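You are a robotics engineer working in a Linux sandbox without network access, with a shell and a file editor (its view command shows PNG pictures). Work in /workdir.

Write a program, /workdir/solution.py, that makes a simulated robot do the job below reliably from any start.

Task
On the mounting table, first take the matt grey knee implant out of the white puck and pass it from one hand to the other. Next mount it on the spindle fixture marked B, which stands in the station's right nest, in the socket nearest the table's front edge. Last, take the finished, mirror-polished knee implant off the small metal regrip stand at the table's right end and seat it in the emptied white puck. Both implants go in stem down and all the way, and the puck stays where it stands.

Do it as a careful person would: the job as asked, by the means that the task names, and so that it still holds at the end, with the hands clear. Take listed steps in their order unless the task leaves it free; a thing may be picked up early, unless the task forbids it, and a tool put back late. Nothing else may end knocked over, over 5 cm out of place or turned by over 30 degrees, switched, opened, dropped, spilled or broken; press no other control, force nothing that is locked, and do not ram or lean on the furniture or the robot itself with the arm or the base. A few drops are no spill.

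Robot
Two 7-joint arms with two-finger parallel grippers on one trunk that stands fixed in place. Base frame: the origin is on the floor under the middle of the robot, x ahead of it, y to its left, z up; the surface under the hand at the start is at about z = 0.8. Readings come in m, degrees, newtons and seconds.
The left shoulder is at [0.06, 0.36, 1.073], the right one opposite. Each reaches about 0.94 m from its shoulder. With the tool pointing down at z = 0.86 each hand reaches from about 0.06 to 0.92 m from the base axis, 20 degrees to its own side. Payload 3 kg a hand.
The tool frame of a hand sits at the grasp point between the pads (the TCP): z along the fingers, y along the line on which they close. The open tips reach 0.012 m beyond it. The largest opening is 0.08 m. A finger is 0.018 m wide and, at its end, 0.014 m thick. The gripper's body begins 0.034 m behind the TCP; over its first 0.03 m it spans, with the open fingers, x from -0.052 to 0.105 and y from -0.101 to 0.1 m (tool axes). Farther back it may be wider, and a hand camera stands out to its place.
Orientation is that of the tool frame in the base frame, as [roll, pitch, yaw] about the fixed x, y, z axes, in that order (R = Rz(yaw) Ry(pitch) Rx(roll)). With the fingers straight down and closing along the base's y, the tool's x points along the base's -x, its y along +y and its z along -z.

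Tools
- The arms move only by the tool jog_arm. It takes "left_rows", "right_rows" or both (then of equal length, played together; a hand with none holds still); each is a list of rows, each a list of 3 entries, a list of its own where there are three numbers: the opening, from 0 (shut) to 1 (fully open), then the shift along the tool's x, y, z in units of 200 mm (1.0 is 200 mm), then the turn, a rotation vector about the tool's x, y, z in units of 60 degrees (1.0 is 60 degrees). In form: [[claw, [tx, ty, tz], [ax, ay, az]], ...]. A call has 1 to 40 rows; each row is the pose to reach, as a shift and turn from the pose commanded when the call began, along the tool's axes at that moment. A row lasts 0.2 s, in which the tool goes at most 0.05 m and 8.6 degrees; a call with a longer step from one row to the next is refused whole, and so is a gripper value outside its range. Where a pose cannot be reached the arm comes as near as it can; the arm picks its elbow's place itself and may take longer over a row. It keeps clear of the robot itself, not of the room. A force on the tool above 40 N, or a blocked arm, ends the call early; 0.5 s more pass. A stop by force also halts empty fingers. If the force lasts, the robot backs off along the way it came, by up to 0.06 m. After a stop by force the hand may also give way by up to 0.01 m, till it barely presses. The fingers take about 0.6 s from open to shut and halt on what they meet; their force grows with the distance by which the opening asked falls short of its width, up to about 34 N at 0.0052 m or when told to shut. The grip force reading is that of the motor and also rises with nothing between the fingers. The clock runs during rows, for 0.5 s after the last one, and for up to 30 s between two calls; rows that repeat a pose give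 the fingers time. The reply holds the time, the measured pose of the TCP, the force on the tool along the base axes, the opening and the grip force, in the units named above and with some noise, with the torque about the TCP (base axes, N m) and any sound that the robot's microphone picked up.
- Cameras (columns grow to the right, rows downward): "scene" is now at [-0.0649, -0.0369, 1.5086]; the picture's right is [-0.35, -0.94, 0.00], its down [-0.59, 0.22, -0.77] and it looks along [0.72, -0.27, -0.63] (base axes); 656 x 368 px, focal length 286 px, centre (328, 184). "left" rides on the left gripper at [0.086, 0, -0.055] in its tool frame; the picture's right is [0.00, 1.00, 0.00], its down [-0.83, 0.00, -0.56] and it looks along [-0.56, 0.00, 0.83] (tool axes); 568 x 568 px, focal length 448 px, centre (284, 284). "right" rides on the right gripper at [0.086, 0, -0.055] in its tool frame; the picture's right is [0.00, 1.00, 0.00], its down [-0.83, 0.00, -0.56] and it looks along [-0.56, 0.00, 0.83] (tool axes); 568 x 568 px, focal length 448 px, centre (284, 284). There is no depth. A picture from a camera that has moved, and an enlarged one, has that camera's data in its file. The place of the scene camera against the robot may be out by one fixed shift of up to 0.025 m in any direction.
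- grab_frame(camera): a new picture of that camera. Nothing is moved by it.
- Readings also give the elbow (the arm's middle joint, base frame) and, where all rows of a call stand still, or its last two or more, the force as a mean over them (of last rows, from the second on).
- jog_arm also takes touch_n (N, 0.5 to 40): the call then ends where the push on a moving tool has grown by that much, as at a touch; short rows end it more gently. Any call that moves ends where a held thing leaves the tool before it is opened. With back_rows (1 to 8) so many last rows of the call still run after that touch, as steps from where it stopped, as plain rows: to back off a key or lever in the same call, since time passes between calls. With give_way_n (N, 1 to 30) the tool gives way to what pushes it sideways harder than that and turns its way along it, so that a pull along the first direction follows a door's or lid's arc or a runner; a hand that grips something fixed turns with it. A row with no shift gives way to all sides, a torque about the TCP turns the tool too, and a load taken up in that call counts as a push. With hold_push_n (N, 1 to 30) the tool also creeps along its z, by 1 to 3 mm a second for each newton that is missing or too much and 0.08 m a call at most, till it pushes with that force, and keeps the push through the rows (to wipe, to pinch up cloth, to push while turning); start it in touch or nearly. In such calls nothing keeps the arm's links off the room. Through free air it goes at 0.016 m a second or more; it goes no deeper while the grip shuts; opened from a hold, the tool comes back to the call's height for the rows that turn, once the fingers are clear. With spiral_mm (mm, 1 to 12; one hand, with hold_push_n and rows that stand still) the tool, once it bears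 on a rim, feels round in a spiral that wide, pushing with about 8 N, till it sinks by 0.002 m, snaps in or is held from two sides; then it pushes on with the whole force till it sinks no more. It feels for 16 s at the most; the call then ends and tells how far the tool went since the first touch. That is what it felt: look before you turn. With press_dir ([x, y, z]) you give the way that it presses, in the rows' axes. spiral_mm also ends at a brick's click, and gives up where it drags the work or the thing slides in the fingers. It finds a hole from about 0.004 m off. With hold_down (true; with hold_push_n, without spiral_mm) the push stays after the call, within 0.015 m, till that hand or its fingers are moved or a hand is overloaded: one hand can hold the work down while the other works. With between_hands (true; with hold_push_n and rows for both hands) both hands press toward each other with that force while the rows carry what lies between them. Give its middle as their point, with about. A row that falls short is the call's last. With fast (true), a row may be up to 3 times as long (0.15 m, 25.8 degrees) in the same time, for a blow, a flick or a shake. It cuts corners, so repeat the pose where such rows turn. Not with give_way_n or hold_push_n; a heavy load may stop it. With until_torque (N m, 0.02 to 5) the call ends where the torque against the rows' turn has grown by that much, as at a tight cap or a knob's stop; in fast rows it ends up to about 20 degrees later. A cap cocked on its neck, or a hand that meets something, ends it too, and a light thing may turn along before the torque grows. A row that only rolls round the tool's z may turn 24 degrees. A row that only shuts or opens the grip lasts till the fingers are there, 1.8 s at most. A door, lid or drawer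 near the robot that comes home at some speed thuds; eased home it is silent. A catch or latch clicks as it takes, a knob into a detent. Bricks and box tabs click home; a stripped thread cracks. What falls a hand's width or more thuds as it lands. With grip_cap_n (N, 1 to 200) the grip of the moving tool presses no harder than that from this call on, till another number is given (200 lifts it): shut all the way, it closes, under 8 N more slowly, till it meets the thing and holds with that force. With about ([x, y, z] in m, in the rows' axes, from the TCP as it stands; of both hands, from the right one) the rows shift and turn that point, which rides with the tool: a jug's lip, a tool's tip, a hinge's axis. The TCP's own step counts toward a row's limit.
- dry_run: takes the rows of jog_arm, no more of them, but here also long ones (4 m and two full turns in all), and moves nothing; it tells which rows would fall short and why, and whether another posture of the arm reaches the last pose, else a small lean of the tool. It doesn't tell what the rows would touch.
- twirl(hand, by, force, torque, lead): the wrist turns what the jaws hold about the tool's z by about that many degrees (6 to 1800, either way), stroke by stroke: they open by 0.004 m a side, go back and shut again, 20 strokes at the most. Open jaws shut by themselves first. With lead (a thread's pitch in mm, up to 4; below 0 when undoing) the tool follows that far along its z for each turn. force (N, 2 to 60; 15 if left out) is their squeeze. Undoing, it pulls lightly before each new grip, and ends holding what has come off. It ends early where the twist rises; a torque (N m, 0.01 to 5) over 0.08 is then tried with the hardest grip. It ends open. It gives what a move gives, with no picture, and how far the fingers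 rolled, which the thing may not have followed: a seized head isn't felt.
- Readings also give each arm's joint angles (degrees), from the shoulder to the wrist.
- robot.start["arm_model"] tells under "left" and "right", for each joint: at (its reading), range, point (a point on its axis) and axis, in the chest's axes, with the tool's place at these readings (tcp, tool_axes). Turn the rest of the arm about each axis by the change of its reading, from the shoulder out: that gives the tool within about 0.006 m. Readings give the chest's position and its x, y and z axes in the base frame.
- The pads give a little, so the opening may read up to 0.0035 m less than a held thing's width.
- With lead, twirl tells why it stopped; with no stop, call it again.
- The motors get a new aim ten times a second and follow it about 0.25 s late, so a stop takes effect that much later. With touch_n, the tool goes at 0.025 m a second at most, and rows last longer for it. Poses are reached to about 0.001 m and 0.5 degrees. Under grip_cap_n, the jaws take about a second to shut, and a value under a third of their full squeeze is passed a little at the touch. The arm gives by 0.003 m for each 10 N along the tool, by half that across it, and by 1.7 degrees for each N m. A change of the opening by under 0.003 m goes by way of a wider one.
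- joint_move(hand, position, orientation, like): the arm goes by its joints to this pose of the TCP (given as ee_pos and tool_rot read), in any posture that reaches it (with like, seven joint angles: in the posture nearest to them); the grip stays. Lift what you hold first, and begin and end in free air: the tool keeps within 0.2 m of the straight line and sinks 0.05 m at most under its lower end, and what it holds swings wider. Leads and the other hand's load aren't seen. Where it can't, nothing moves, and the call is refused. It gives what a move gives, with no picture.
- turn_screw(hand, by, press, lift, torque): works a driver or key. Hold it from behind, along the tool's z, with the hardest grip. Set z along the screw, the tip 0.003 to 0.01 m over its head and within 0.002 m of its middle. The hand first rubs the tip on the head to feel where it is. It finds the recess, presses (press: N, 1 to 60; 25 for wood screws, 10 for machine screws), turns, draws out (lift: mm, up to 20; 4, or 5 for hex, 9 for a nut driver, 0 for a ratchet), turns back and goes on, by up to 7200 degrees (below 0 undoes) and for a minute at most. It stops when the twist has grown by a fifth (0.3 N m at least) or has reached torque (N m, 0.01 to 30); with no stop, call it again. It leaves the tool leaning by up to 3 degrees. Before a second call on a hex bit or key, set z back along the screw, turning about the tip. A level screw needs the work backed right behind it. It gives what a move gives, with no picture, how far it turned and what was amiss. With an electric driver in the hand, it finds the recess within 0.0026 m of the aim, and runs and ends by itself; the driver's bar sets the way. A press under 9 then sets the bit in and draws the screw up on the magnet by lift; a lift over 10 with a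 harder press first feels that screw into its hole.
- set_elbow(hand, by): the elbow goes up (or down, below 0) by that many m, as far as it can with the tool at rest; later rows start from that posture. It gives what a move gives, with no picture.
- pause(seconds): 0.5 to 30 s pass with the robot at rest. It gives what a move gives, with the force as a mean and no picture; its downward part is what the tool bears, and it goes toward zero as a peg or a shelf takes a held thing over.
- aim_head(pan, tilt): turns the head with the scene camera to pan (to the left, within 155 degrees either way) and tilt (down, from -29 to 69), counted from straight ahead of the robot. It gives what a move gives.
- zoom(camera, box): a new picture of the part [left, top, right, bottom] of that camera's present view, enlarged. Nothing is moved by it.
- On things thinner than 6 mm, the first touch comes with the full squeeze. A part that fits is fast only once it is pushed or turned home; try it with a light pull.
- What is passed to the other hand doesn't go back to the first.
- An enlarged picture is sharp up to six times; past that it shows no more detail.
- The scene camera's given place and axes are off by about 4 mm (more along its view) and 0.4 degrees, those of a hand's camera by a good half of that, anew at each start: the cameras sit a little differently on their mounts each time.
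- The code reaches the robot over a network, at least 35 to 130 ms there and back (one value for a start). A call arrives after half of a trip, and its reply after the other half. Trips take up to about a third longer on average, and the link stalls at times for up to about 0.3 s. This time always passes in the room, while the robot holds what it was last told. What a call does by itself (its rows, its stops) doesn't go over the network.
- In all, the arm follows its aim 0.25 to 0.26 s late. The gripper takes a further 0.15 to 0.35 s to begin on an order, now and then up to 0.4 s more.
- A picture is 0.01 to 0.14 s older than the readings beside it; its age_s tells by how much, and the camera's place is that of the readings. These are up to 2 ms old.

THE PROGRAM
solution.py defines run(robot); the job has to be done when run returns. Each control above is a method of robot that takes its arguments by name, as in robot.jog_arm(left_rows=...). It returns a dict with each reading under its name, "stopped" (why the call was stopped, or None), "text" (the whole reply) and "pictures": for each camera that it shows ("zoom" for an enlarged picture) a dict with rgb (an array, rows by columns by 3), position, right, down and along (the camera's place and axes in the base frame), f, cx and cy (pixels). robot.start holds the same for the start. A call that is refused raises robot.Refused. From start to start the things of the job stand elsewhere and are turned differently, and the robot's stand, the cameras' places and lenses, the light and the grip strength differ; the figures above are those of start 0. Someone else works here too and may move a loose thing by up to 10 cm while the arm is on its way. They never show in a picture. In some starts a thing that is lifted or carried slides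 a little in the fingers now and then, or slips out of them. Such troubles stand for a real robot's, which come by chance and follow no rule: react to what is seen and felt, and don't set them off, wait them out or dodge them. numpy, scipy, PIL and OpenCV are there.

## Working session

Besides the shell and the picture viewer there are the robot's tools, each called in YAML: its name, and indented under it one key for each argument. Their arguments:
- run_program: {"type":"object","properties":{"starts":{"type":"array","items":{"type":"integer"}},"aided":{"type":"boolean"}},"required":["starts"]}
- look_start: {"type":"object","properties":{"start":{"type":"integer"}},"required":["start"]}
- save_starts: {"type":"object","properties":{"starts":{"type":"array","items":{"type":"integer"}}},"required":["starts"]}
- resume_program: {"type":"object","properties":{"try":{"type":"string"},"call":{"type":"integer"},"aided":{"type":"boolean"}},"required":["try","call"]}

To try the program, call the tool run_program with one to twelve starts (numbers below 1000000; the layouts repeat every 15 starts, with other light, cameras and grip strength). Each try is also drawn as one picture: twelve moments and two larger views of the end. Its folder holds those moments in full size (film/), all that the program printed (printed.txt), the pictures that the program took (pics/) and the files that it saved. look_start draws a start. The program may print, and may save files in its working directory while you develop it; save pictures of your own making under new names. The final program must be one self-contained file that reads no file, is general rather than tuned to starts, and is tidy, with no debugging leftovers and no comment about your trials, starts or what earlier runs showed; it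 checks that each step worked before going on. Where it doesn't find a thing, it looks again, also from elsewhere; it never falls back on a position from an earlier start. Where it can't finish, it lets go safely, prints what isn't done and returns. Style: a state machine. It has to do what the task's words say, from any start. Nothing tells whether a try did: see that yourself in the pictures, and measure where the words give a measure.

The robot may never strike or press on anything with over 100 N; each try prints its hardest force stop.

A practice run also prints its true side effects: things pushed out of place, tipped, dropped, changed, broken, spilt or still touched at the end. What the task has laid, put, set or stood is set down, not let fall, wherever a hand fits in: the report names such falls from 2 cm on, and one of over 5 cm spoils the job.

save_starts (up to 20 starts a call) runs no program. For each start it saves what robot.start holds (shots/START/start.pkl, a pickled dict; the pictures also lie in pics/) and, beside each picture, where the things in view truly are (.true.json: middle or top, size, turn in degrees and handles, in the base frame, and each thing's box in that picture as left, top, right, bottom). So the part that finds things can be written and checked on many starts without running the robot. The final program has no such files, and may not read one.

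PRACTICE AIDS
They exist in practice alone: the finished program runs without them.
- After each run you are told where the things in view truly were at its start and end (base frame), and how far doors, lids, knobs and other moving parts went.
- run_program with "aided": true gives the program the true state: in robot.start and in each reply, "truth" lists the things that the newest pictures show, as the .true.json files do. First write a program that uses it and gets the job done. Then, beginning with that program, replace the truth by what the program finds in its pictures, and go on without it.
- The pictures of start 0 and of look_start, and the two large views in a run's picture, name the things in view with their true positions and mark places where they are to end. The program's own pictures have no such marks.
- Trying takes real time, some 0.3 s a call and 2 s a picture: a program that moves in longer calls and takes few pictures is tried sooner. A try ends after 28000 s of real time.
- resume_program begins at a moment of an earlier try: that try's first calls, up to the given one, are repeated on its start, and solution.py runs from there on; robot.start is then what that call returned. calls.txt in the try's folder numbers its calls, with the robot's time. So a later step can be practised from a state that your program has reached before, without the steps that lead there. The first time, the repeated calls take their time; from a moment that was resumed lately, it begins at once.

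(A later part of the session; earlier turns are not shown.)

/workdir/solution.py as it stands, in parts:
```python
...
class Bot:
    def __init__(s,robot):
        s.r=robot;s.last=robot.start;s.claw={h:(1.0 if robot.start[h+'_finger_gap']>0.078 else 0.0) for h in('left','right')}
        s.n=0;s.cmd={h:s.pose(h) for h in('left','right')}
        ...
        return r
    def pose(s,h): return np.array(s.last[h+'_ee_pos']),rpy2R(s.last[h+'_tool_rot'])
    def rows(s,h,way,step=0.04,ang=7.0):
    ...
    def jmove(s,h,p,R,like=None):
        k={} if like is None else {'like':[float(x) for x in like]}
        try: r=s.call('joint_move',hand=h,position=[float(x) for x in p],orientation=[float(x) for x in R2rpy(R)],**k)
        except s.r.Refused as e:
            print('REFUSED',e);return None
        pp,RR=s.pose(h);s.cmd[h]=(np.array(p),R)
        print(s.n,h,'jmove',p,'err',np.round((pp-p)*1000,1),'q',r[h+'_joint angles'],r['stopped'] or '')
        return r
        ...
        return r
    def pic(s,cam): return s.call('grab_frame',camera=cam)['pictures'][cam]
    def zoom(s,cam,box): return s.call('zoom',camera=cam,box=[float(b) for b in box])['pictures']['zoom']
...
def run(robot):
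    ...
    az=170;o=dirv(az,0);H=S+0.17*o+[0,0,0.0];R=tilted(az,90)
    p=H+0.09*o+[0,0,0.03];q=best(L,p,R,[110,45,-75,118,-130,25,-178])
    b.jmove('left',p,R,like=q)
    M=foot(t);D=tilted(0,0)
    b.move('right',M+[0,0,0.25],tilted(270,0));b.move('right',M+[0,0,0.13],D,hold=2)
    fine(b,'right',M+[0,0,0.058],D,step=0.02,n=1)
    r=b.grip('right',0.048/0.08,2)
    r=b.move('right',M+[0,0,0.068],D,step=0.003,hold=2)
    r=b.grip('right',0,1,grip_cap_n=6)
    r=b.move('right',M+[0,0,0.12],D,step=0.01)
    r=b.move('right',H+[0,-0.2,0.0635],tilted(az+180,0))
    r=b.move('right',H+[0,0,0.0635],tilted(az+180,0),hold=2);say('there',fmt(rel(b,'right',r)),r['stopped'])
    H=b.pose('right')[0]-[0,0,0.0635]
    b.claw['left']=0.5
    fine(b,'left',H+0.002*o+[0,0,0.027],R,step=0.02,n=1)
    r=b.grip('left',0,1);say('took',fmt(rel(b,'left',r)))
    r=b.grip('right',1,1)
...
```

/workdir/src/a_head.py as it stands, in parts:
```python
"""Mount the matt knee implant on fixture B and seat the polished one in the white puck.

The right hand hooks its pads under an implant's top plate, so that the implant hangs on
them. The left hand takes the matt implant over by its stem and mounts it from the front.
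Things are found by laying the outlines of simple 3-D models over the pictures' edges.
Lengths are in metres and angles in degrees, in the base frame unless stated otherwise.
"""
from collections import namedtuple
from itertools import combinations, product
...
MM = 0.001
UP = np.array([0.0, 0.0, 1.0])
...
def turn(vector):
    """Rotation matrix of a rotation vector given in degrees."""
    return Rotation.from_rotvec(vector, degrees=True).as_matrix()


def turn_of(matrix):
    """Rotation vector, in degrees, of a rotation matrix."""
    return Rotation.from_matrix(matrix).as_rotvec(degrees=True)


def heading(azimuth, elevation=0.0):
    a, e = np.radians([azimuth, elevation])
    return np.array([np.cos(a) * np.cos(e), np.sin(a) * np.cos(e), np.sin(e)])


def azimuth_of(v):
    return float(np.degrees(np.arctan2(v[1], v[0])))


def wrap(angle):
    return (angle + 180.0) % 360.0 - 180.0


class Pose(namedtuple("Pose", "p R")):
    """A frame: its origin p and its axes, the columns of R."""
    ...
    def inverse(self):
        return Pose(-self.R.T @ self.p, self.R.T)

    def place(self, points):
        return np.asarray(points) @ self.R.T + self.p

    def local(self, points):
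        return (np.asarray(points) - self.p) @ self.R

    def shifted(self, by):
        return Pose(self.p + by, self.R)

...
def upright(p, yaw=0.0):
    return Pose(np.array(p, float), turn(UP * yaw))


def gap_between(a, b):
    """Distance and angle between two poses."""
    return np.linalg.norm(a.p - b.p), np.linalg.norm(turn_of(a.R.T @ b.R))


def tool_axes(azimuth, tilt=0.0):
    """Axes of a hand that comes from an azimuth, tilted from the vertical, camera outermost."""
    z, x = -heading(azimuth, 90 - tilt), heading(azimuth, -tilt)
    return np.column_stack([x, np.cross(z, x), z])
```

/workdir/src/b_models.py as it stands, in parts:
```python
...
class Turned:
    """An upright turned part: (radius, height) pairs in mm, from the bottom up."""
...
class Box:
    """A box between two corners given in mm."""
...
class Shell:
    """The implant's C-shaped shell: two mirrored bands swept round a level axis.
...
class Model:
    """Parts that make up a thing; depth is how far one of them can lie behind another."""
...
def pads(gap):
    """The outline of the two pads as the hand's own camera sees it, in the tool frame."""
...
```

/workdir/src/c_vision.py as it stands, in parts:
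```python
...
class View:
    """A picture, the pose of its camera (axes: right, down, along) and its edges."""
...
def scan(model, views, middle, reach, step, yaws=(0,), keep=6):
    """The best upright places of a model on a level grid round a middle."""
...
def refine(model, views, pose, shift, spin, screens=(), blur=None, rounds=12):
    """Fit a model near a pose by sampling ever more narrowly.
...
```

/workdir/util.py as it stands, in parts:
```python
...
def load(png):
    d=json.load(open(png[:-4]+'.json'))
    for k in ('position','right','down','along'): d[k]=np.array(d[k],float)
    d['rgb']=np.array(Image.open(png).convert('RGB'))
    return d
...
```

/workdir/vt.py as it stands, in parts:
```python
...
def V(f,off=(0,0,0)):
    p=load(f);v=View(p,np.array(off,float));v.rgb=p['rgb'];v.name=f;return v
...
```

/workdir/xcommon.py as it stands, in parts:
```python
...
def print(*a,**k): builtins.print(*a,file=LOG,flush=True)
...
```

View /workdir/tmp/a.png

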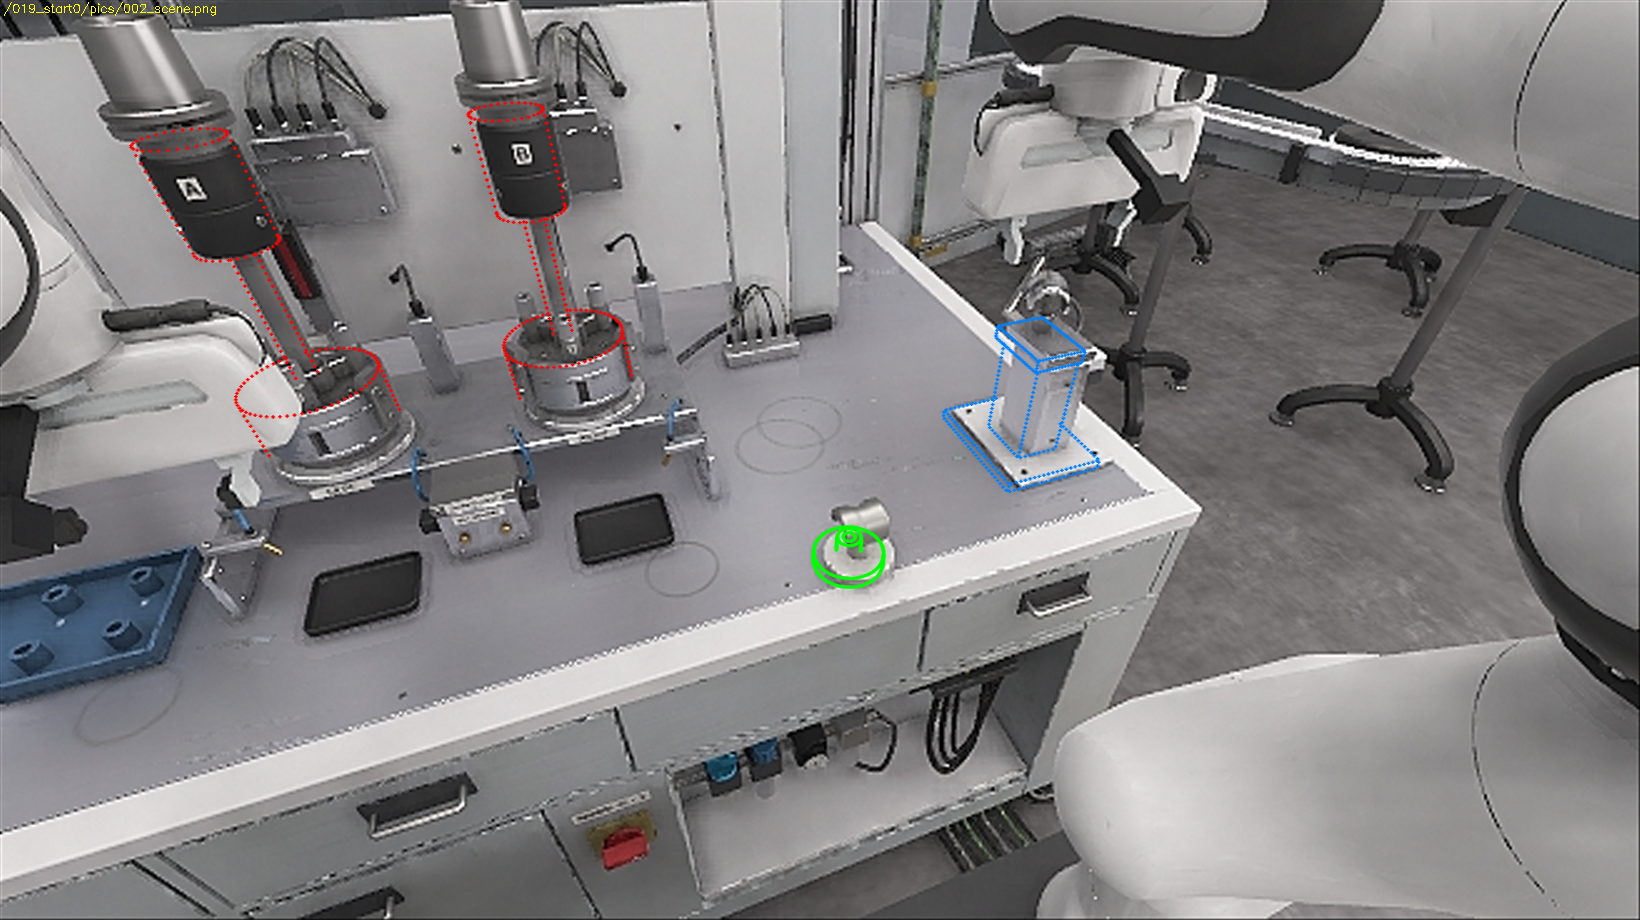

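```bash
cd /workdir && python3 - <<'EOF'
s=open('src/b_models.py').read()
a=s.index('STEM = ')
s=s[:a]+'''# The origin of an implant is its stem's tip, that of a holder the floor of its socket.
SOCKET_DEPTH = 26 * MM
IMPLANT = Model([Shell(), Turned([(4.5, 0), (6, 1.5), (6, 58), (9, 69)], rings=[(4.5, 0)])], 0.07, 0.055)
PUCK = Model([Turned([(46, -20), (46, -1.5), (44.5, 0), (16, 0.1), (16, 25), (15, 26)],
                     rings=[(46, -18.5), (46, -1.5), (15.3, 25.8), (7.8, 26)])], 0.09, 0.01)
FULL_PUCK = Model(PUCK.parts + IMPLANT.parts, 0.09, 0.03)
STAND = Model([Box((-74, -41, -19), (31, 36, 0)), Box((-72, -36, -175), (15, 31, -19), 8),
               Box((-120, -82, -190), (80, 77, -175), 8), Turned([(12, 0), (12, 26)])], 0.25, -0.05)

# A fixture's origin is on its spindle, level with the floors of its three sockets.
SOCKETS = np.array([55 * MM * heading(a) for a in (180, 60, -60)])
FIXTURE = Model([Turned([(12, -30), (12, -2), (12.5, -1.9), (12.5, 25), (11.5, 26)],
                        rings=[(12.5, -2), (12.3, 24.8), (7.3, 25.5)], at=at[:2] / MM) for at in SOCKETS]
                + [Turned([(12.5, -10), (12.5, 90)], step=4)], 0.12, 0.01)

# The station has two nests with a spindle each; its origin is that of the right one's fixture.
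STATION = Model([Turned([(81, -115), (81, -31), (12.5, -30.9), (12.5, 150), (41, 150.1), (41, 255)],
                        rings=[(81, -31), (41, 150)], at=(0, y), step=8) for y in (0, 320)], 0.2, 0.05)
'''
open('src/b_models.py','w').write(s)
EOF
cat >> src/c_vision.py <<'EOF'


def search(model, views, middle, reach, step, yaws=(0,), rise=0.0, spin=0.0, screens=(), keep=6):
    """Fits of an upright model round a middle, the best first; rise is the doubt about its height."""
    fits = [refine(model, views, pose, (step, step, rise), (0, 0, spin), screens, step / 2)
            for pose in scan(model, views, middle, reach, step, yaws, keep)]
    return sorted(fits, key=lambda fit: -fit.score)
EOF
cat > t13.py <<'EOF'
exec(open('fitlib.py').read())
def tr(n,name):
    for c in('scene','right','left'):
        for t in json.load(open(f'shots/{n}/pics/000_{c}.true.json'))['things']:
            if t['name']==name: return np.array(t.get('centre',t.get('top')))
for n in range(int(sys.argv[1]),int(sys.argv[2])):
    v=V(f'shots/{n}/pics/000_scene.png');t=time.time()
    o=[]
    for m,mid,reach,step,yaws,name in((FULL_PUCK,[.55,-.3,.82],.3,.008,range(0,360,45),'white puck socket'),(STAND,[.65,-.65,.99],.25,.008,(0,),'polished knee implant'),(STATION,[.85,0,1.03],.3,.012,(0,),'spindle fixture')):
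        fits=search(m,[v],np.array(mid),reach,step,yaws,0.005,15 if m is FULL_PUCK else 3);T=tr(n,name)
        o.append('%s %.2f/%.2f'%(np.round((fits[0].pose.p-T)[:2]*1000) if T is not None else np.round(fits[0].pose.p[:2],2),fits[0].score,max([f.score for f in fits if np.linalg.norm(f.pose.p-fits[0].pose.p)>.04]+[0]))+' %.1fs'%(time.time()-t));t=time.time()
    print(n,*o,sep='  ',flush=True)
EOF
export OMP_NUM_THREADS=1 OPENBLAS_NUM_THREADS=1; python3 t13.py 0 10 > tmp/o1 & python3 t13.py 10 20 > tmp/o2; wait; cat tmp/o1 tmp/o2
```

```text
0  [ -8. -11.] 0.55/0.00 2.6s  [-18.  -5.] 0.53/0.16 0.9s  [-14. 312.] 0.40/0.32 0.6s
1  [ -1. -14.] 0.55/0.00 2.7s  [-15.  -7.] 0.52/0.21 0.8s  [ 0.85 -0.02] 0.43/0.35 0.7s
2  [5. 9.] 0.53/0.33 2.7s  [-4. 13.] 0.52/0.19 0.8s  [0.86 0.  ] 0.43/0.40 0.7s
3  [ -6. -13.] 0.52/0.00 2.5s  [-16. -12.] 0.51/0.21 0.8s  [ 0.86 -0.02] 0.28/0.27 0.7s
4  [11. -3.] 0.52/0.26 2.4s  [2. 3.] 0.52/0.18 0.6s  [23.  5.] 0.37/0.36 0.7s
5  [ 2. -9.] 0.48/0.00 2.4s  [ -6. -10.] 0.45/0.20 0.8s  [ 0.91 -0.02] 0.41/0.35 0.6s
6  [-9.  7.] 0.53/0.40 2.3s  [-13.  10.] 0.48/0.17 0.8s  [7. 7.] 0.41/0.31 0.8s
7  [ 1. -7.] 0.54/0.32 2.6s  [-17.   2.] 0.48/0.17 0.8s  [ 4. -5.] 0.34/0.15 0.7s
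8  [ 2. -5.] 0.51/0.00 2.5s  [-0. -4.] 0.46/0.19 0.9s  [4. 2.] 0.38/0.35 0.7s
9  [ 15. -10.] 0.53/0.00 2.5s  [18. 13.] 0.52/0.24 0.8s  [0.81 0.3 ] 0.43/0.41 0.6s
10  [9. 8.] 0.51/0.33 2.4s  [ 2. 11.] 0.50/0.18 0.9s  [17. 11.] 0.36/0.20 0.7s
11  [  9. -14.] 0.54/0.26 2.5s  [-3. -7.] 0.53/0.15 0.8s  [ 0.86 -0.02] 0.44/0.35 0.7s
12  [ 0.41 -0.29] 0.56/0.00 2.7s  [-20.   9.] 0.51/0.19 0.8s  [-11.  11.] 0.33/0.32 0.6s
13  [-8.  3.] 0.47/0.00 2.7s  [-9.  5.] 0.45/0.19 0.7s  [1. 4.] 0.37/0.26 0.7s
14  [-1. 13.] 0.45/0.32 2.4s  [-4.  9.] 0.46/0.19 0.4s  [-6. 19.] 0.42/0.24 0.7s
15  [ 1. 15.] 0.55/0.30 2.5s  [-11.  16.] 0.45/0.16 0.8s  [0.9 0. ] 0.44/0.34 0.7s
16  [ 2. 12.] 0.53/0.00 2.3s  [-7. 14.] 0.46/0.18 0.7s  [0.85 0.01] 0.40/0.23 0.8s
17  [-12.  -9.] 0.53/0.35 2.7s  [-17.  -3.] 0.53/0.21 0.8s  [ 0.85 -0.02] 0.46/0.36 0.8s
18  [-10.   8.] 0.49/0.00 2.7s  [-19.  11.] 0.49/0.21 0.7s  [0.84 0.31] 0.48/0.47 0.7s
19  [-6. 15.] 0.49/0.00 2.8s  [-12.  18.] 0.51/0.18 0.8s  [0.85 0.01] 0.44/0.14 0.7s
```

```bash
cd /workdir && cat > src/d_robot.py <<'EOF'


# ------------------------------------------------------------------ robot

class Trouble(Exception):
    """A step did not work."""


def require(condition, complaint):
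    if not condition:
        raise Trouble(complaint)


class Rig:
    """The robot and its newest readings."""

    def __init__(self, robot):
        self.robot = robot
        self.readings = dict(robot.start)

    def call(self, control, **arguments):
        try:
            reply = getattr(self.robot, control)(**arguments)
        except self.robot.Refused as refusal:
            raise Trouble(f"{control} was refused: {refusal}") from None
        self.readings.update(reply)
        return reply

    def picture(self, camera):
        return self.call("grab_frame", camera=camera)["pictures"][camera]

    def look_round(self, pan, tilt):
        self.call("aim_head", pan=pan, tilt=tilt)
        return View(self.picture("scene"))


class Hand:
    """One arm with its gripper and camera."""

    FULL_OPENING = 0.08
    SHOULDER = {"left": (0.06, 0.36, 1.073), "right": (0.06, -0.36, 1.073)}

    def __init__(self, rig, side):
        self.rig, self.side = rig, side
        self.opening = self.FULL_OPENING
        self.plain = View(rig.readings["pictures"][side])
        self.mount = self.pose.inverse() @ self.plain.camera
        self.offset = np.zeros(3)
        self.load = None

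    def read(self, name):
        return self.rig.readings[f"{self.side}_{name}"]

    @property
    def pose(self):
        axes = Rotation.from_euler("xyz", self.read("tool_rot"), degrees=True).as_matrix()
        return Pose(np.array(self.read("ee_pos")), axes)

    @property
    def gap(self):
        return self.read("finger_gap")

    # Seeing

    def calibrate(self):
        """Find where the camera really sits, from its picture of the open pads."""
        view = View(self.rig.picture(self.side))
        fit = refine(pads(self.gap), [view], self.pose, [4 * MM] * 3, (0, 0, 0), rounds=16)
        require(fit.score > 0.4, f"the {self.side} camera does not show its pads clearly")
        self.offset = view.camera.R.T @ (self.pose.p - fit.pose.p)

    def look(self, target=None, size=None):
        """A new view; with a target, an enlarged one that spans that size there."""
        if target is None:
            return View(self.rig.picture(self.side), self.offset)
        point = (self.pose @ self.mount).local(target)
        half = min(self.plain.f * size / point[2], self.plain.size.min()) / 2
        middle = np.clip(self.plain.centre + self.plain.f * point[:2] / point[2], half, self.plain.size - half)
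        reply = self.rig.call("zoom", camera=self.side, box=np.r_[middle - half, middle + half].tolist())
        return View(reply["pictures"]["zoom"], self.offset)

    def viewpoint(self, target, azimuth, tilt, distance):
        """The pose in which the camera looks straight at a target."""
        axes = tool_axes(azimuth, tilt)
        return Pose(target - axes @ (self.mount.p + distance * self.mount.R[:, 2]), axes)

    # Moving

    def jog(self, poses, **options):
        here = self.pose.inverse()
        steps = [here @ pose for pose in poses]
        rows = [[self.opening / self.FULL_OPENING, (s.p / 0.2).tolist(), (turn_of(s.R) / 60).tolist()] for s in steps]
        return self.rig.call("jog_arm", **{f"{self.side}_rows": rows}, **options)["stopped"]

    def follow(self, way, step=0.04, touch=None):
        """Go through some poses in straight lines. With a touch force: tell whether it got through."""
        poses, last = [], self.pose
        for goal in way:
            spin = turn_of(last.R.T @ goal.R)
            count = int(1 + max(np.linalg.norm(goal.p - last.p) / step, np.linalg.norm(spin) / 7))
            shares = np.arange(1, count + 1) / count
            poses += [Pose(last.p + t * (goal.p - last.p), last.R @ turn(t * spin)) for t in shares]
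            last = goal
        for i in range(0, len(poses), 38):
            part = poses[i:i + 38]
            stopped = self.jog(part + part[-1:] * 2, **({"touch_n": touch} if touch else {}))
            if stopped and touch:
                return False
            require(not stopped, f"the {self.side} hand was stopped: {stopped}")
            distance, angle = gap_between(self.pose, part[-1])
            require(distance < 10 * MM and angle < 4, f"the {self.side} hand fell short of its aim")
        return True

    def settle(self, goal, step=0.02):
        """Go to a pose and take out what error is left."""
        for _ in range(3):
            self.follow([goal], step)
            if np.linalg.norm(self.pose.p - goal.p) < 0.6 * MM:
                break

    def shift(self, by, step=0.02, touch=None):
        return self.follow([self.pose.shifted(by)], step, touch)

    def bearing(self, pose):
        return azimuth_of(pose.p - self.SHOULDER[self.side])

    def winding(self, pose):
        """How far the wrist is wound in a pose: 0 to 360, with its stops some 16 from either end."""
        return (azimuth_of(pose.R[:, 1]) + 45 - self.bearing(pose)) % 360

    def fly(self, goal, height=0.0):
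        """Go to a pose, not below a height on the way, turning the way that the wrist can go."""
        start = self.pose
        a, b = (pose.shifted(UP * max(0.0, height - pose.p[2])) for pose in (start, goal))
        sweep = self.winding(b) + self.bearing(b) - self.winding(a) - self.bearing(a)
        rest = turn_of(a.R.T @ turn(-sweep * UP) @ b.R)
        shares = np.linspace(0, 1, 2 + int(abs(sweep) / 90))
        over = [Pose(a.p + t * (b.p - a.p), turn(t * sweep * UP) @ a.R @ turn(t * rest)) for t in shares]
        self.follow(over + [goal])

    def repose(self, goal, joints):
        """Go to a pose by the joints, in the posture nearest to the given one."""
        angles = Rotation.from_matrix(goal.R).as_euler("xyz", degrees=True)
        reply = self.rig.call("joint_move", hand=self.side, position=goal.p.tolist(),
                              orientation=angles.tolist(), like=list(joints))
        require(not reply["stopped"], f"the {self.side} arm was stopped: {reply['stopped']}")
        self.follow([goal])

    def grip(self, opening, force=None):
        self.opening = opening
        self.jog([self.pose], **({"grip_cap_n": force} if force else {}))
EOF
cat > src/e_job.py <<'EOF'


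# ------------------------------------------------------------------ the job

# Where to search: the middle of a level square, at the height of the thing's origin, and its reach.
STATION_AREA = np.array([0.85, 0.0, 1.03]), 0.3
PUCK_AREA = np.array([0.55, -0.3, 0.82]), 0.3
STAND_AREA = np.array([0.65, -0.65, 0.99]), 0.25
HEAD_AIMS = (-15, 38), (-30, 42), (-2, 34)
PARKING = {"left": Pose(np.array([0.35, 0.42, 1.25]), tool_axes(180)),
           "right": Pose(np.array([0.42, -0.45, 1.3]), tool_axes(180))}
TRAVEL_HEIGHT = 1.18
ALL_YAWS = range(0, 360, 15)
GOOD_FIT = 0.3

# The hook: heights of the TCP over the stem's tip, the openings on the way in, and the squeeze.
HOOK_ENTRY, HOOK_HANG = 58 * MM, 63 * MM
HOOK_WIDE, HOOK_NARROW, HOOK_FORCE = 74 * MM, 48 * MM, 6

# The stem grip: height of the TCP over the stem's tip, the hand's tilt and the arm's posture.
STEM_HOLD, STEM_TILT = 27 * MM, 85
STEM_POSTURE = 110, 45, -75, 118, -130, 25, -178


def confirm(model, views, pose, shift, spin, what, screens=()):
    """The exact pose of a thing that should be near a pose."""
    fit = refine(model, views, pose, np.array(shift) * MM, spin, screens, rounds=16)
    require(fit.score > GOOD_FIT, f"{what} is not seen where it was expected")
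    return fit.pose


def best_of(fits, what):
    require(fits and fits[0].score > GOOD_FIT, f"{what} was not found")
    return fits[0].pose


class Job:
    """A state machine: each state is a method that returns the next one."""

    ATTEMPTS = 4

    def __init__(self, robot):
        self.rig = Rig(robot)
        self.left, self.right = Hand(self.rig, "left"), Hand(self.rig, "right")
        self.fixture = self.socket = self.puck = self.stand = self.implant = None
        self.attempts = Counter()
        self.attempt = 0
        self.undone = ["passing the matt implant to the other hand", "mounting the matt implant on fixture B",
                       "seating the polished implant in the puck"]

    def run(self):
        # The state to go on from after trouble; it is the same one where none is named.
        fallback = {self.hook_matt: self.find_matt, self.hook_polished: self.find_polished,
                    self.insert_matt: self.aim_matt, self.insert_polished: self.aim_polished}
        state = self.prepare
        while state:
            self.attempt = self.attempts[state]
            try:
                state = state()
            except Trouble as trouble:
                print(f"{state.__name__}: {trouble}")
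                self.attempts[state] += 1
                if state == self.give_up:
                    break
                state = fallback.get(state, state) if self.attempts[state] < self.ATTEMPTS else self.give_up
        print("Not done: " + "; ".join(self.undone) if self.undone else "The job is done.")

    # Finding things

    def overview(self):
        """A view of the whole table, with the right hand out of the way."""
        self.right.fly(PARKING["right"].shifted(np.array([-0.04, 0, 0.02]) * self.attempt), TRAVEL_HEIGHT)
        return [self.rig.look_round(*HEAD_AIMS[self.attempt % len(HEAD_AIMS)])]

    def close_views(self, target, azimuths, tilt, distance, size=None):
        """Views of a target by the right hand, from somewhat different sides at each attempt."""
        views = []
        for azimuth in azimuths:
            pose = self.right.viewpoint(target, azimuth + (0, -15, 10, -25)[self.attempt], tilt, distance)
            self.right.fly(pose, 0 if views else TRAVEL_HEIGHT)
            views.append(self.right.look(target, size) if size else self.right.look())
        return views

    def prepare(self):
        for hand in (self.left, self.right):
            hand.fly(PARKING[hand.side].shifted(np.array([-0.04, 0, 0.02]) * self.attempt))
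            hand.calibrate()
        return self.find_fixture

    def find_fixture(self):
        fits = search(STATION, self.overview(), *STATION_AREA, 0.012, rise=0.005, spin=3)
        rough = best_of(fits, "the station")
        rivals = [fit.score for fit in fits if np.linalg.norm(fit.pose.p - rough.p) > 0.1]
        require(fits[0].score > 1.15 * max(rivals, default=0), "the station's two nests can't be told apart")
        views = self.close_views(rough.place(SOCKETS[0]), (205, 255), 30, 0.32, 0.24)
        fits = search(FIXTURE, views, rough.p, 0.05, 0.003, range(-60, 60, 8), rise=0.004, spin=4)
        self.fixture = confirm(FIXTURE, views, best_of(fits, "fixture B"), (1, 1, 2), (0, 0, 1), "fixture B")
        self.socket = upright(min(self.fixture.place(SOCKETS), key=lambda p: p[0]))
        return self.find_matt

    def find_matt(self):
        fits = search(FULL_PUCK, self.overview(), *PUCK_AREA, 0.008, ALL_YAWS[::3], rise=0.005, spin=15)
        rough = best_of(fits, "the puck with the matt implant")
        views = self.close_views(rough.p + 0.03 * UP, (225, 160), 15, 0.28)
        fits = search(FULL_PUCK, views, rough.p, 0.12, 0.005, ALL_YAWS, rise=0.004, spin=8)
        self.implant = best_of(fits, "the matt implant")
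        self.puck = confirm(PUCK, views, self.implant, (2, 2, 2), (0, 0, 0), "the puck", [(IMPLANT, self.implant)])
        return self.ready_left

    def find_polished(self):
        fits = search(STAND, self.overview(), *STAND_AREA, 0.008, rise=0.005, spin=3)
        rough = best_of(fits, "the regrip stand")
        views = self.close_views(rough.p + 0.02 * UP, (215, 160, 105), 15, 0.26)
        self.stand = best_of(search(STAND, views, rough.p, 0.05, 0.004, rise=0.004, spin=3), "the regrip stand")
        fits = search(IMPLANT, views, self.stand.place([-0.02, 0, 0]), 0.06, 0.003, ALL_YAWS,
                      rise=0.003, spin=8, screens=[(STAND, self.stand)], keep=10)
        self.implant = best_of(fits, "the polished implant")
        return self.hook_polished

    # Picking up with the right hand

    def hook_pose(self, implant, height):
        """The right hand across the implant, its camera on the notch's side if the wrist allows."""
        poses = [Pose(implant.place(UP * height), tool_axes(implant.yaw + side)) for side in (90, -90)]
        return poses[0] if abs(self.right.winding(poses[0]) - 180) < 152 else poses[1]

    def hook(self, holder, what):
        """Take the implant out of its holder, hanging on the pads."""
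        hand, screens = self.right, [holder]
        try:
            hand.opening = HOOK_WIDE
            hand.fly(self.hook_pose(self.implant, HOOK_ENTRY + 0.06), self.implant.p[2] + 0.19)
            implant = confirm(IMPLANT, [hand.look()], self.implant, (3, 3, 0.5), (1, 1, 3), what, screens)
            hand.follow([self.hook_pose(implant, HOOK_ENTRY + 0.04)])
            require(hand.follow([self.hook_pose(implant, HOOK_ENTRY)], 0.005, touch=5),
                    f"the fingers touched something on the way to {what}")
            implant = confirm(IMPLANT, [hand.look()], implant, (2, 2, 0.5), (1, 1, 2), what, screens)
            hand.settle(self.hook_pose(implant, HOOK_ENTRY))
            hand.grip(HOOK_NARROW)
            hand.shift(0.01 * UP, 0.003)
            hand.grip(0.0, HOOK_FORCE)
            require(40 * MM < hand.gap < 52 * MM, f"the fingers did not close round {what}")
        except Trouble:
            hand.grip(HOOK_WIDE)
            hand.shift(0.08 * UP)
            raise
        hand.load = hand.pose.inverse() @ upright(hand.pose.p - HOOK_HANG * UP, implant.yaw)
        hand.shift(0.05 * UP, 0.01)

    def hanging(self, view, what, screens=()):
        """Measure how the implant hangs in the right hand."""
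        hand = self.right
        implant = confirm(IMPLANT, [view], hand.pose @ hand.load, (1, 2, 1), (3, 1.5, 1.5), what, screens)
        hand.load = hand.pose.inverse() @ implant
        return implant

    def hook_matt(self):
        self.hook((PUCK, self.puck), "the matt implant")
        return self.hand_over

    def hook_polished(self):
        self.hook((STAND, self.stand), "the polished implant")
        return self.aim_polished

    # Passing the matt implant on and mounting it

    @property
    def front(self):
        """The azimuth from which the left hand comes to the socket."""
        return float(np.clip(172 + 120 * self.socket.p[1], 160, 185))

    def stem_pose(self, tip, back=0.0):
        return Pose(tip + STEM_HOLD * UP + (2 * MM + back) * heading(self.front), tool_axes(self.front, STEM_TILT))

    @property
    def meeting(self):
        """Where the stem's tip is at the handover."""
        return self.socket.p + 0.17 * heading(self.front)

    @property
    def waiting(self):
        return self.stem_pose(self.meeting + 0.06 * heading(self.front - 90), back=0.09)

    def ready_left(self):
        self.right.fly(self.right.pose, TRAVEL_HEIGHT) if False else None
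        if gap_between(self.left.pose, self.waiting)[0] > 0.01:
            self.right.shift(UP * max(0.0, TRAVEL_HEIGHT - self.right.pose.p[2]) - [0, 0.12, 0], 0.04)
            self.left.repose(self.waiting, STEM_POSTURE)
        return self.hook_matt

    def hand_over(self):
        left, right = self.left, self.right
        offer = Pose(self.meeting + HOOK_HANG * UP, tool_axes(self.front + 180))
        if gap_between(right.pose, offer)[0] > 0.01:
            right.fly(offer.shifted([0, -0.18, 0]), offer.p[2])
            right.follow([offer])
        implant = self.hanging(right.look(), "the matt implant")
        tip = implant.place(STEM_HOLD * UP) - STEM_HOLD * UP
        self.take_stem(tip)
        left.load = left.pose.inverse() @ implant
        right.grip(right.FULL_OPENING)
        right.load = None
        del self.undone[0]
        return self.clear_right

    def take_stem(self, tip):
        hand = self.left
        try:
            hand.opening = 0.04
            hand.follow([self.stem_pose(tip, back=0.09), self.stem_pose(tip, back=0.045)])
            require(hand.follow([self.stem_pose(tip)], 0.005, touch=4), "the left fingers touched something")
            hand.settle(self.stem_pose(tip))
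            hand.grip(0.0)
            require(8 * MM < hand.gap < 15 * MM, "the left fingers did not close on the stem")
        except Trouble:
            hand.grip(0.04)
            hand.follow([self.stem_pose(tip, back=0.09)])
            raise

    def clear_right(self):
        """The right hand leaves the implant and goes to watch the socket from the side."""
        hand = self.right
        if np.linalg.norm(hand.pose.p - self.left.pose.p) < 0.08:
            hand.shift(0.06 * UP)
        watch = hand.viewpoint(self.socket.p + 0.04 * UP, self.front + 88, 32, 0.3)
        hand.follow([hand.pose.shifted([0, watch.p[1] - hand.pose.p[1], 0.03])])
        hand.fly(watch)
        return self.aim_matt

    def see_matt(self, expected, shift, spin):
        """Measure the matt implant with both hands' cameras."""
        views = [self.left.look(), self.right.look(expected.p + 0.03 * UP, 0.16)]
        return confirm(IMPLANT, views, expected, shift, spin, "the matt implant", [(FIXTURE, self.fixture)])

    def held_matt(self):
        hand = self.left
        require(hand.gap > 5 * MM, "the matt implant has left the fingers")
        implant = self.see_matt(hand.pose @ hand.load, (2, 5, 4), (7, 1.5, 5))
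        hand.load = hand.pose.inverse() @ implant
        return implant

    def over_socket(self, height, back=0.0):
        """The left hand's pose that holds the stem upright, with its tip at a height over the socket's floor."""
        stem = self.left.load.R[:, 2]
        axes = tool_axes(self.front, np.clip(np.degrees(np.arctan2(-stem[0], -stem[2])), 75, 92))
        return Pose(self.socket.p + height * UP + back * heading(self.front) - axes @ self.left.load.p, axes)

    def aim_matt(self):
        hand = self.left
        hover = SOCKET_DEPTH + 10 * MM
        hand.shift(UP * max(0.0, self.over_socket(hover).p[2] - hand.pose.p[2]), 0.01)
        hand.follow([self.over_socket(hover + 5 * MM, back=0.02)], 0.03)
        for _ in range(5):
            miss = self.held_matt().p - self.socket.p - hover * UP
            if np.hypot(*miss[:2]) < 0.8 * MM and abs(miss[2]) < 2 * MM:
                return self.insert_matt
            hand.settle(self.over_socket(hover))
        raise Trouble("the stem does not come to rest over the socket")

    def insert_matt(self):
        hand = self.left
        lowest = SOCKET_DEPTH + 12 * MM - (hand.pose.p - hand.pose.place(hand.load.p))[2]
        hand.follow([self.over_socket(max(lowest, 2 * MM))], 0.003, touch=5)
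        miss = self.held_matt().p - self.socket.p
        require(np.hypot(*miss[:2]) < 3 * MM and miss[2] < SOCKET_DEPTH - 7 * MM, "the stem did not enter the socket")
        hand.grip(hand.FULL_OPENING)
        self.implant = hand.pose @ hand.load
        hand.load = None
        return self.check_matt

    def check_matt(self):
        self.left.follow([self.stem_pose(self.socket.p + 0.01 * UP, back=0.07)], 0.015)
        implant = self.see_matt(upright(self.socket.p, self.implant.yaw), (2, 2, 4), (3, 3, 8))
        require(np.linalg.norm(implant.p - self.socket.p) < 3 * MM, "the matt implant is not all the way in")
        del self.undone[0]
        return self.clear_left

    def clear_left(self):
        self.left.follow([self.stem_pose(self.meeting), self.waiting])
        return self.find_polished

    # Seating the polished implant

    def over_puck(self, height):
        axes = tool_axes(170)
        return Pose(self.puck.p + height * UP - axes @ self.right.load.p, axes)

    def aim_polished(self):
        hand = self.right
        aside = ((0, 0), (0.08, 0), (-0.04, -0.05), (-0.04, 0.05))[self.attempt]
        hand.fly(self.over_puck(0.17).shifted([*aside, 0]), TRAVEL_HEIGHT if hand.pose.p[2] > 1.05 else 0)
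        view = hand.look()
        screens = [(IMPLANT, self.hanging(view, "the polished implant"))]
        self.puck = best_of(search(PUCK, [view], self.puck.p, 0.13, 0.004, screens=screens), "the puck")
        hover = SOCKET_DEPTH + 12 * MM
        hand.follow([self.over_puck(0.1)])
        for _ in range(4):
            hand.settle(self.over_puck(hover))
            view = hand.look()
            implant = self.hanging(view, "the polished implant")
            self.puck = confirm(PUCK, [view], self.puck, (3, 3, 0.3), (0, 0, 0), "the puck", [(IMPLANT, implant)])
            if np.hypot(*(implant.p - self.puck.p)[:2]) < 0.8 * MM:
                return self.insert_polished
        raise Trouble("the stem does not come to rest over the puck")

    def insert_polished(self):
        hand = self.right
        hand.follow([self.over_puck(-1 * MM)], 0.003, touch=4)
        depth = SOCKET_DEPTH - (hand.pose.place(hand.load.p) - self.puck.p)[2]
        if depth < SOCKET_DEPTH - 4 * MM:
            hand.shift((depth + 15 * MM) * UP, 0.005)
            raise Trouble("the stem did not enter the puck")
        self.implant = hand.pose @ hand.load
        hand.grip(HOOK_NARROW)
        hand.shift(-3 * MM * UP)
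        hand.grip(hand.FULL_OPENING)
        hand.load = None
        hand.shift(0.07 * UP, 0.015)
        return self.check_polished

    def check_polished(self):
        views = self.close_views(self.puck.p + 0.03 * UP, (170, 240), 25, 0.24)
        implant = confirm(IMPLANT, views, upright(self.puck.p, self.implant.yaw), (2, 2, 4), (3, 3, 5),
                          "the polished implant", [(PUCK, self.puck)])
        puck = confirm(PUCK, views, self.puck, (2, 2, 1), (0, 0, 0), "the puck", [(IMPLANT, implant)])
        require(np.linalg.norm(implant.p - puck.p) < 3 * MM, "the polished implant is not all the way in")
        del self.undone[0]
        return self.park

    # Ending

    def park(self):
        self.right.fly(PARKING["right"], TRAVEL_HEIGHT)

    def give_up(self):
        return None


def run(robot):
    Job(robot).run()
EOF
sed -i '/if False else None/d' src/e_job.py
sed -i 's/from collections import namedtuple/from collections import Counter, namedtuple/' src/a_head.py
cat > src/z_dev.py <<'EOF'


# ---- development instrumentation
import builtins, pickle, sys, time
_LOG = open('log.txt', 'w'); _REC = []; _S = {'n': 0, 'truth': {}, 'job': None}
np.set_printoptions(precision=1, suppress=True, linewidth=200)
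def _log(*a): builtins.print(*a, file=_LOG, flush=True)
def print(*a): builtins.print(*a); _log('!!', *a)
_NAMES = {id(v): k for k, v in globals().items() if isinstance(v, Model)}
def _true(name):
    t = _S['truth'].get(name)
    if t is None: return None
    if 'centre' in t and 'implant' in name: return np.array(t['centre']) - [0, 0, .039], t['yaw'], t['tilt']
    if name == 'spindle fixture': return np.array(t['centre']) - [0, 0, .16], t['yaw'] + 90, 0
    return np.array(t['top']), 0, 0
_call = Rig.call
def call(self, control, **k):
    _S['n'] += 1
    r = _call(self, control, **k)
    for t in r.get('truth', []): _S['truth'][t['name']] = t
    for c, p in r.get('pictures', {}).items(): p['id'] = '%03d_%s' % (_S['n'], c)
    if control in ('jog_arm', 'joint_move'):
        h = k.get('hand') or ('left' if 'left_rows' in k else 'right')
        _log('   %d t%.0f %s %s' % (_S['n'], r['clock'], control[:3], h), len(k.get(h + '_rows', [])), r[h + '_ee_pos'], 'g%.1f' % (r[h + '_finger_gap'] * 1000), 'F', r[h + '_wrist_force'],
             'q', np.round(r[h + '_joint angles']).astype(int).tolist(), (r['stopped'] or '')[:90], r.get('heard', ''))
    return r
Rig.call = call
_vinit = View.__init__
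def vinit(self, picture, offset=(0, 0, 0)):
    _vinit(self, picture, offset); self.id = picture.get('id'); self.offset = np.array(offset)
View.__init__ = vinit
def _note(kind, model, views, prior, fit, screens, extra, args):
    name = _NAMES.get(id(model), 'pads'); err = ''
    keys = {'IMPLANT': ['matt knee implant', 'polished knee implant'], 'FULL_PUCK': ['matt knee implant'], 'PUCK': ['white puck socket'],
            'FIXTURE': ['spindle fixture'], 'STATION': ['spindle fixture']}.get(name, [])
    ts = [t for t in map(_true, keys) if t is not None]; t = None
    if ts and fit:
        t = min(ts, key=lambda t: np.linalg.norm(t[0] - fit.pose.p))
        mine = fit.pose.place([0, 0, .039]) - [0, 0, .039]
        err = 'ERR %s yaw %.1f tilt %.1f/%s' % ((mine - t[0]) * 1000, wrap(fit.pose.yaw - t[1]), fit.pose.lean, t[2])
    _log(kind, name, [v.id for v in views], 'none' if not fit else 'score %.2f p %s yaw %.1f lean %.1f' % (fit.score, fit.pose.p * 1000, fit.pose.yaw, fit.pose.lean), err, extra)
    _REC.append(dict(kind=kind, model=name, views=[(v.id, v.offset) for v in views], prior=tuple(prior), pose=fit and tuple(fit.pose), score=fit and fit.score, args=args,
                     screens=[(_NAMES[id(m)], tuple(p)) for m, p in screens], true=t, state=_S.get('state')))
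    pickle.dump(_REC, open('fits.pkl', 'wb'))
_refine, _search = refine, search
def refine(model, views, pose, shift, spin, screens=(), *a, **k):
    fit = _refine(model, views, pose, shift, spin, screens, *a, **k)
    if sys._getframe(1).f_code.co_name in ('confirm', 'calibrate'): _note('fit', model, views, pose, fit, screens, 'moved %s' % (pose.local(fit.pose.p) * 1000), (shift, spin))
    return fit
def search(model, views, middle, *a, **k):
    t = time.process_time(); fits = _search(model, views, middle, *a, **k)
    riv = [f.score for f in fits[1:] if gap_between(f.pose, fits[0].pose)[0] > .01 or gap_between(f.pose, fits[0].pose)[1] > 30]
    _note('search', model, views, upright(middle), fits[0] if fits else None, k.get('screens', ()), 'rival %.2f %.1fs' % (max(riv, default=0), time.process_time() - t), (a, {x: y for x, y in k.items() if x != 'screens'}))
    return fits
def _wrap(name):
    f = getattr(Job, name)
    def g(self):
        _log('==', name); _S['state'] = name
        return f(self)
    g.__name__ = name; setattr(Job, name, g)
for _n in [n for n, f in vars(Job).items() if callable(f) and f.__code__.co_argcount == 1 and n not in ('run', 'overview', 'held_matt')]: _wrap(_n)
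EOF
cat > build.sh <<'EOF'
#!/bin/bash
cd /workdir; cat src/[a-e]_*.py > solution.py
[ "$1" = dev ] && cat src/z_dev.py >> solution.py
[ -n "$2" ] && cat $2 >> solution.py
python3 -c "import solution" && wc -l solution.py
EOF
chmod +x build.sh; ./build.sh dev
```

```text
976 solution.py
```

run_program:
  starts: [0]
  aided: true

```text
start 0: the program ran to its end; ended at 235 s after 132 calls; force stops 0; side effects: polished is still touched; picture: runs/020_start0/film.png
truly, at the start (base frame, m): matt knee implant middle [0.53, -0.3, 0.859], turned -90.0 degrees; fixture B socket 1 top [0.845, -0.01, 1.03], turned -110.0 degrees; polished knee implant middle [0.695, -0.65, 1.029], turned -30.0 degrees; white puck socket top [0.53, -0.3, 0.82], turned -90.0 degrees; spindle fixture middle [0.9, -0.01, 1.19], turned -90.0 degrees
truly, at the end (base frame, m): matt knee implant middle [0.843, -0.009, 1.069], turned -99.0 degrees; fixture B socket 1 top [0.845, -0.01, 1.03], turned -110.0 degrees; polished knee implant middle [0.488, -0.249, 1.031], turned 80.0 degrees; white puck socket top [0.53, -0.3, 0.82], turned -90.0 degrees; carrier puck middle [0.53, -0.3, 0.823], turned -90.0 degrees; catch tray middle [0.695, -0.02, 0.807], turned -90.0 degrees; right turning nest middle [0.9, -0.01, 0.959], turned to 0.0 degrees (shut 0.0, open 360.0); catch tray middle [0.695, 0.3, 0.807], turned -90.0 degrees; spindle fixture middle [0.9, -0.01, 1.19], turned -90.0 degrees; left turning nest middle [0.9, 0.31, 0.959], turned to 0.0 degrees (shut 0.0, open 360.0); spindle fixture middle [0.9, 0.31, 1.19], turned -90.0 degrees; middle table drawer middle [0.62, 0.257, 0.665], slid to 0.0 (shut 0.0, open 0.38)
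truly, parts that move: right turning nest turns from 0 (shut) to 360 (open) degrees: -0 at the start, -0 to -0 on the way, 0 at the end; right table drawer slides from 0 (shut) to 380 (open) mm: 0 at the start, 0 to 0 on the way, 0 at the end; left turning nest turns from 0 (shut) to 360 (open) degrees: 0 at the start, 0 to 0 on the way, 0 at the end; middle table drawer slides from 0 (shut) to 380 (open) mm: 0 at the start, 0 to 0 on the way, 0 at the end
insert_matt: the stem did not enter the socket
insert_polished: the stem did not enter the puck
insert_polished: the stem did not enter the puck
aim_polished: the polished implant is not seen where it was expected
aim_polished: the polished implant is not seen where it was expected
aim_polished: the polished implant is not seen where it was expected
aim_polished: the polished implant is not seen where it was expected
Not done: seating the polished implant in the puck
```

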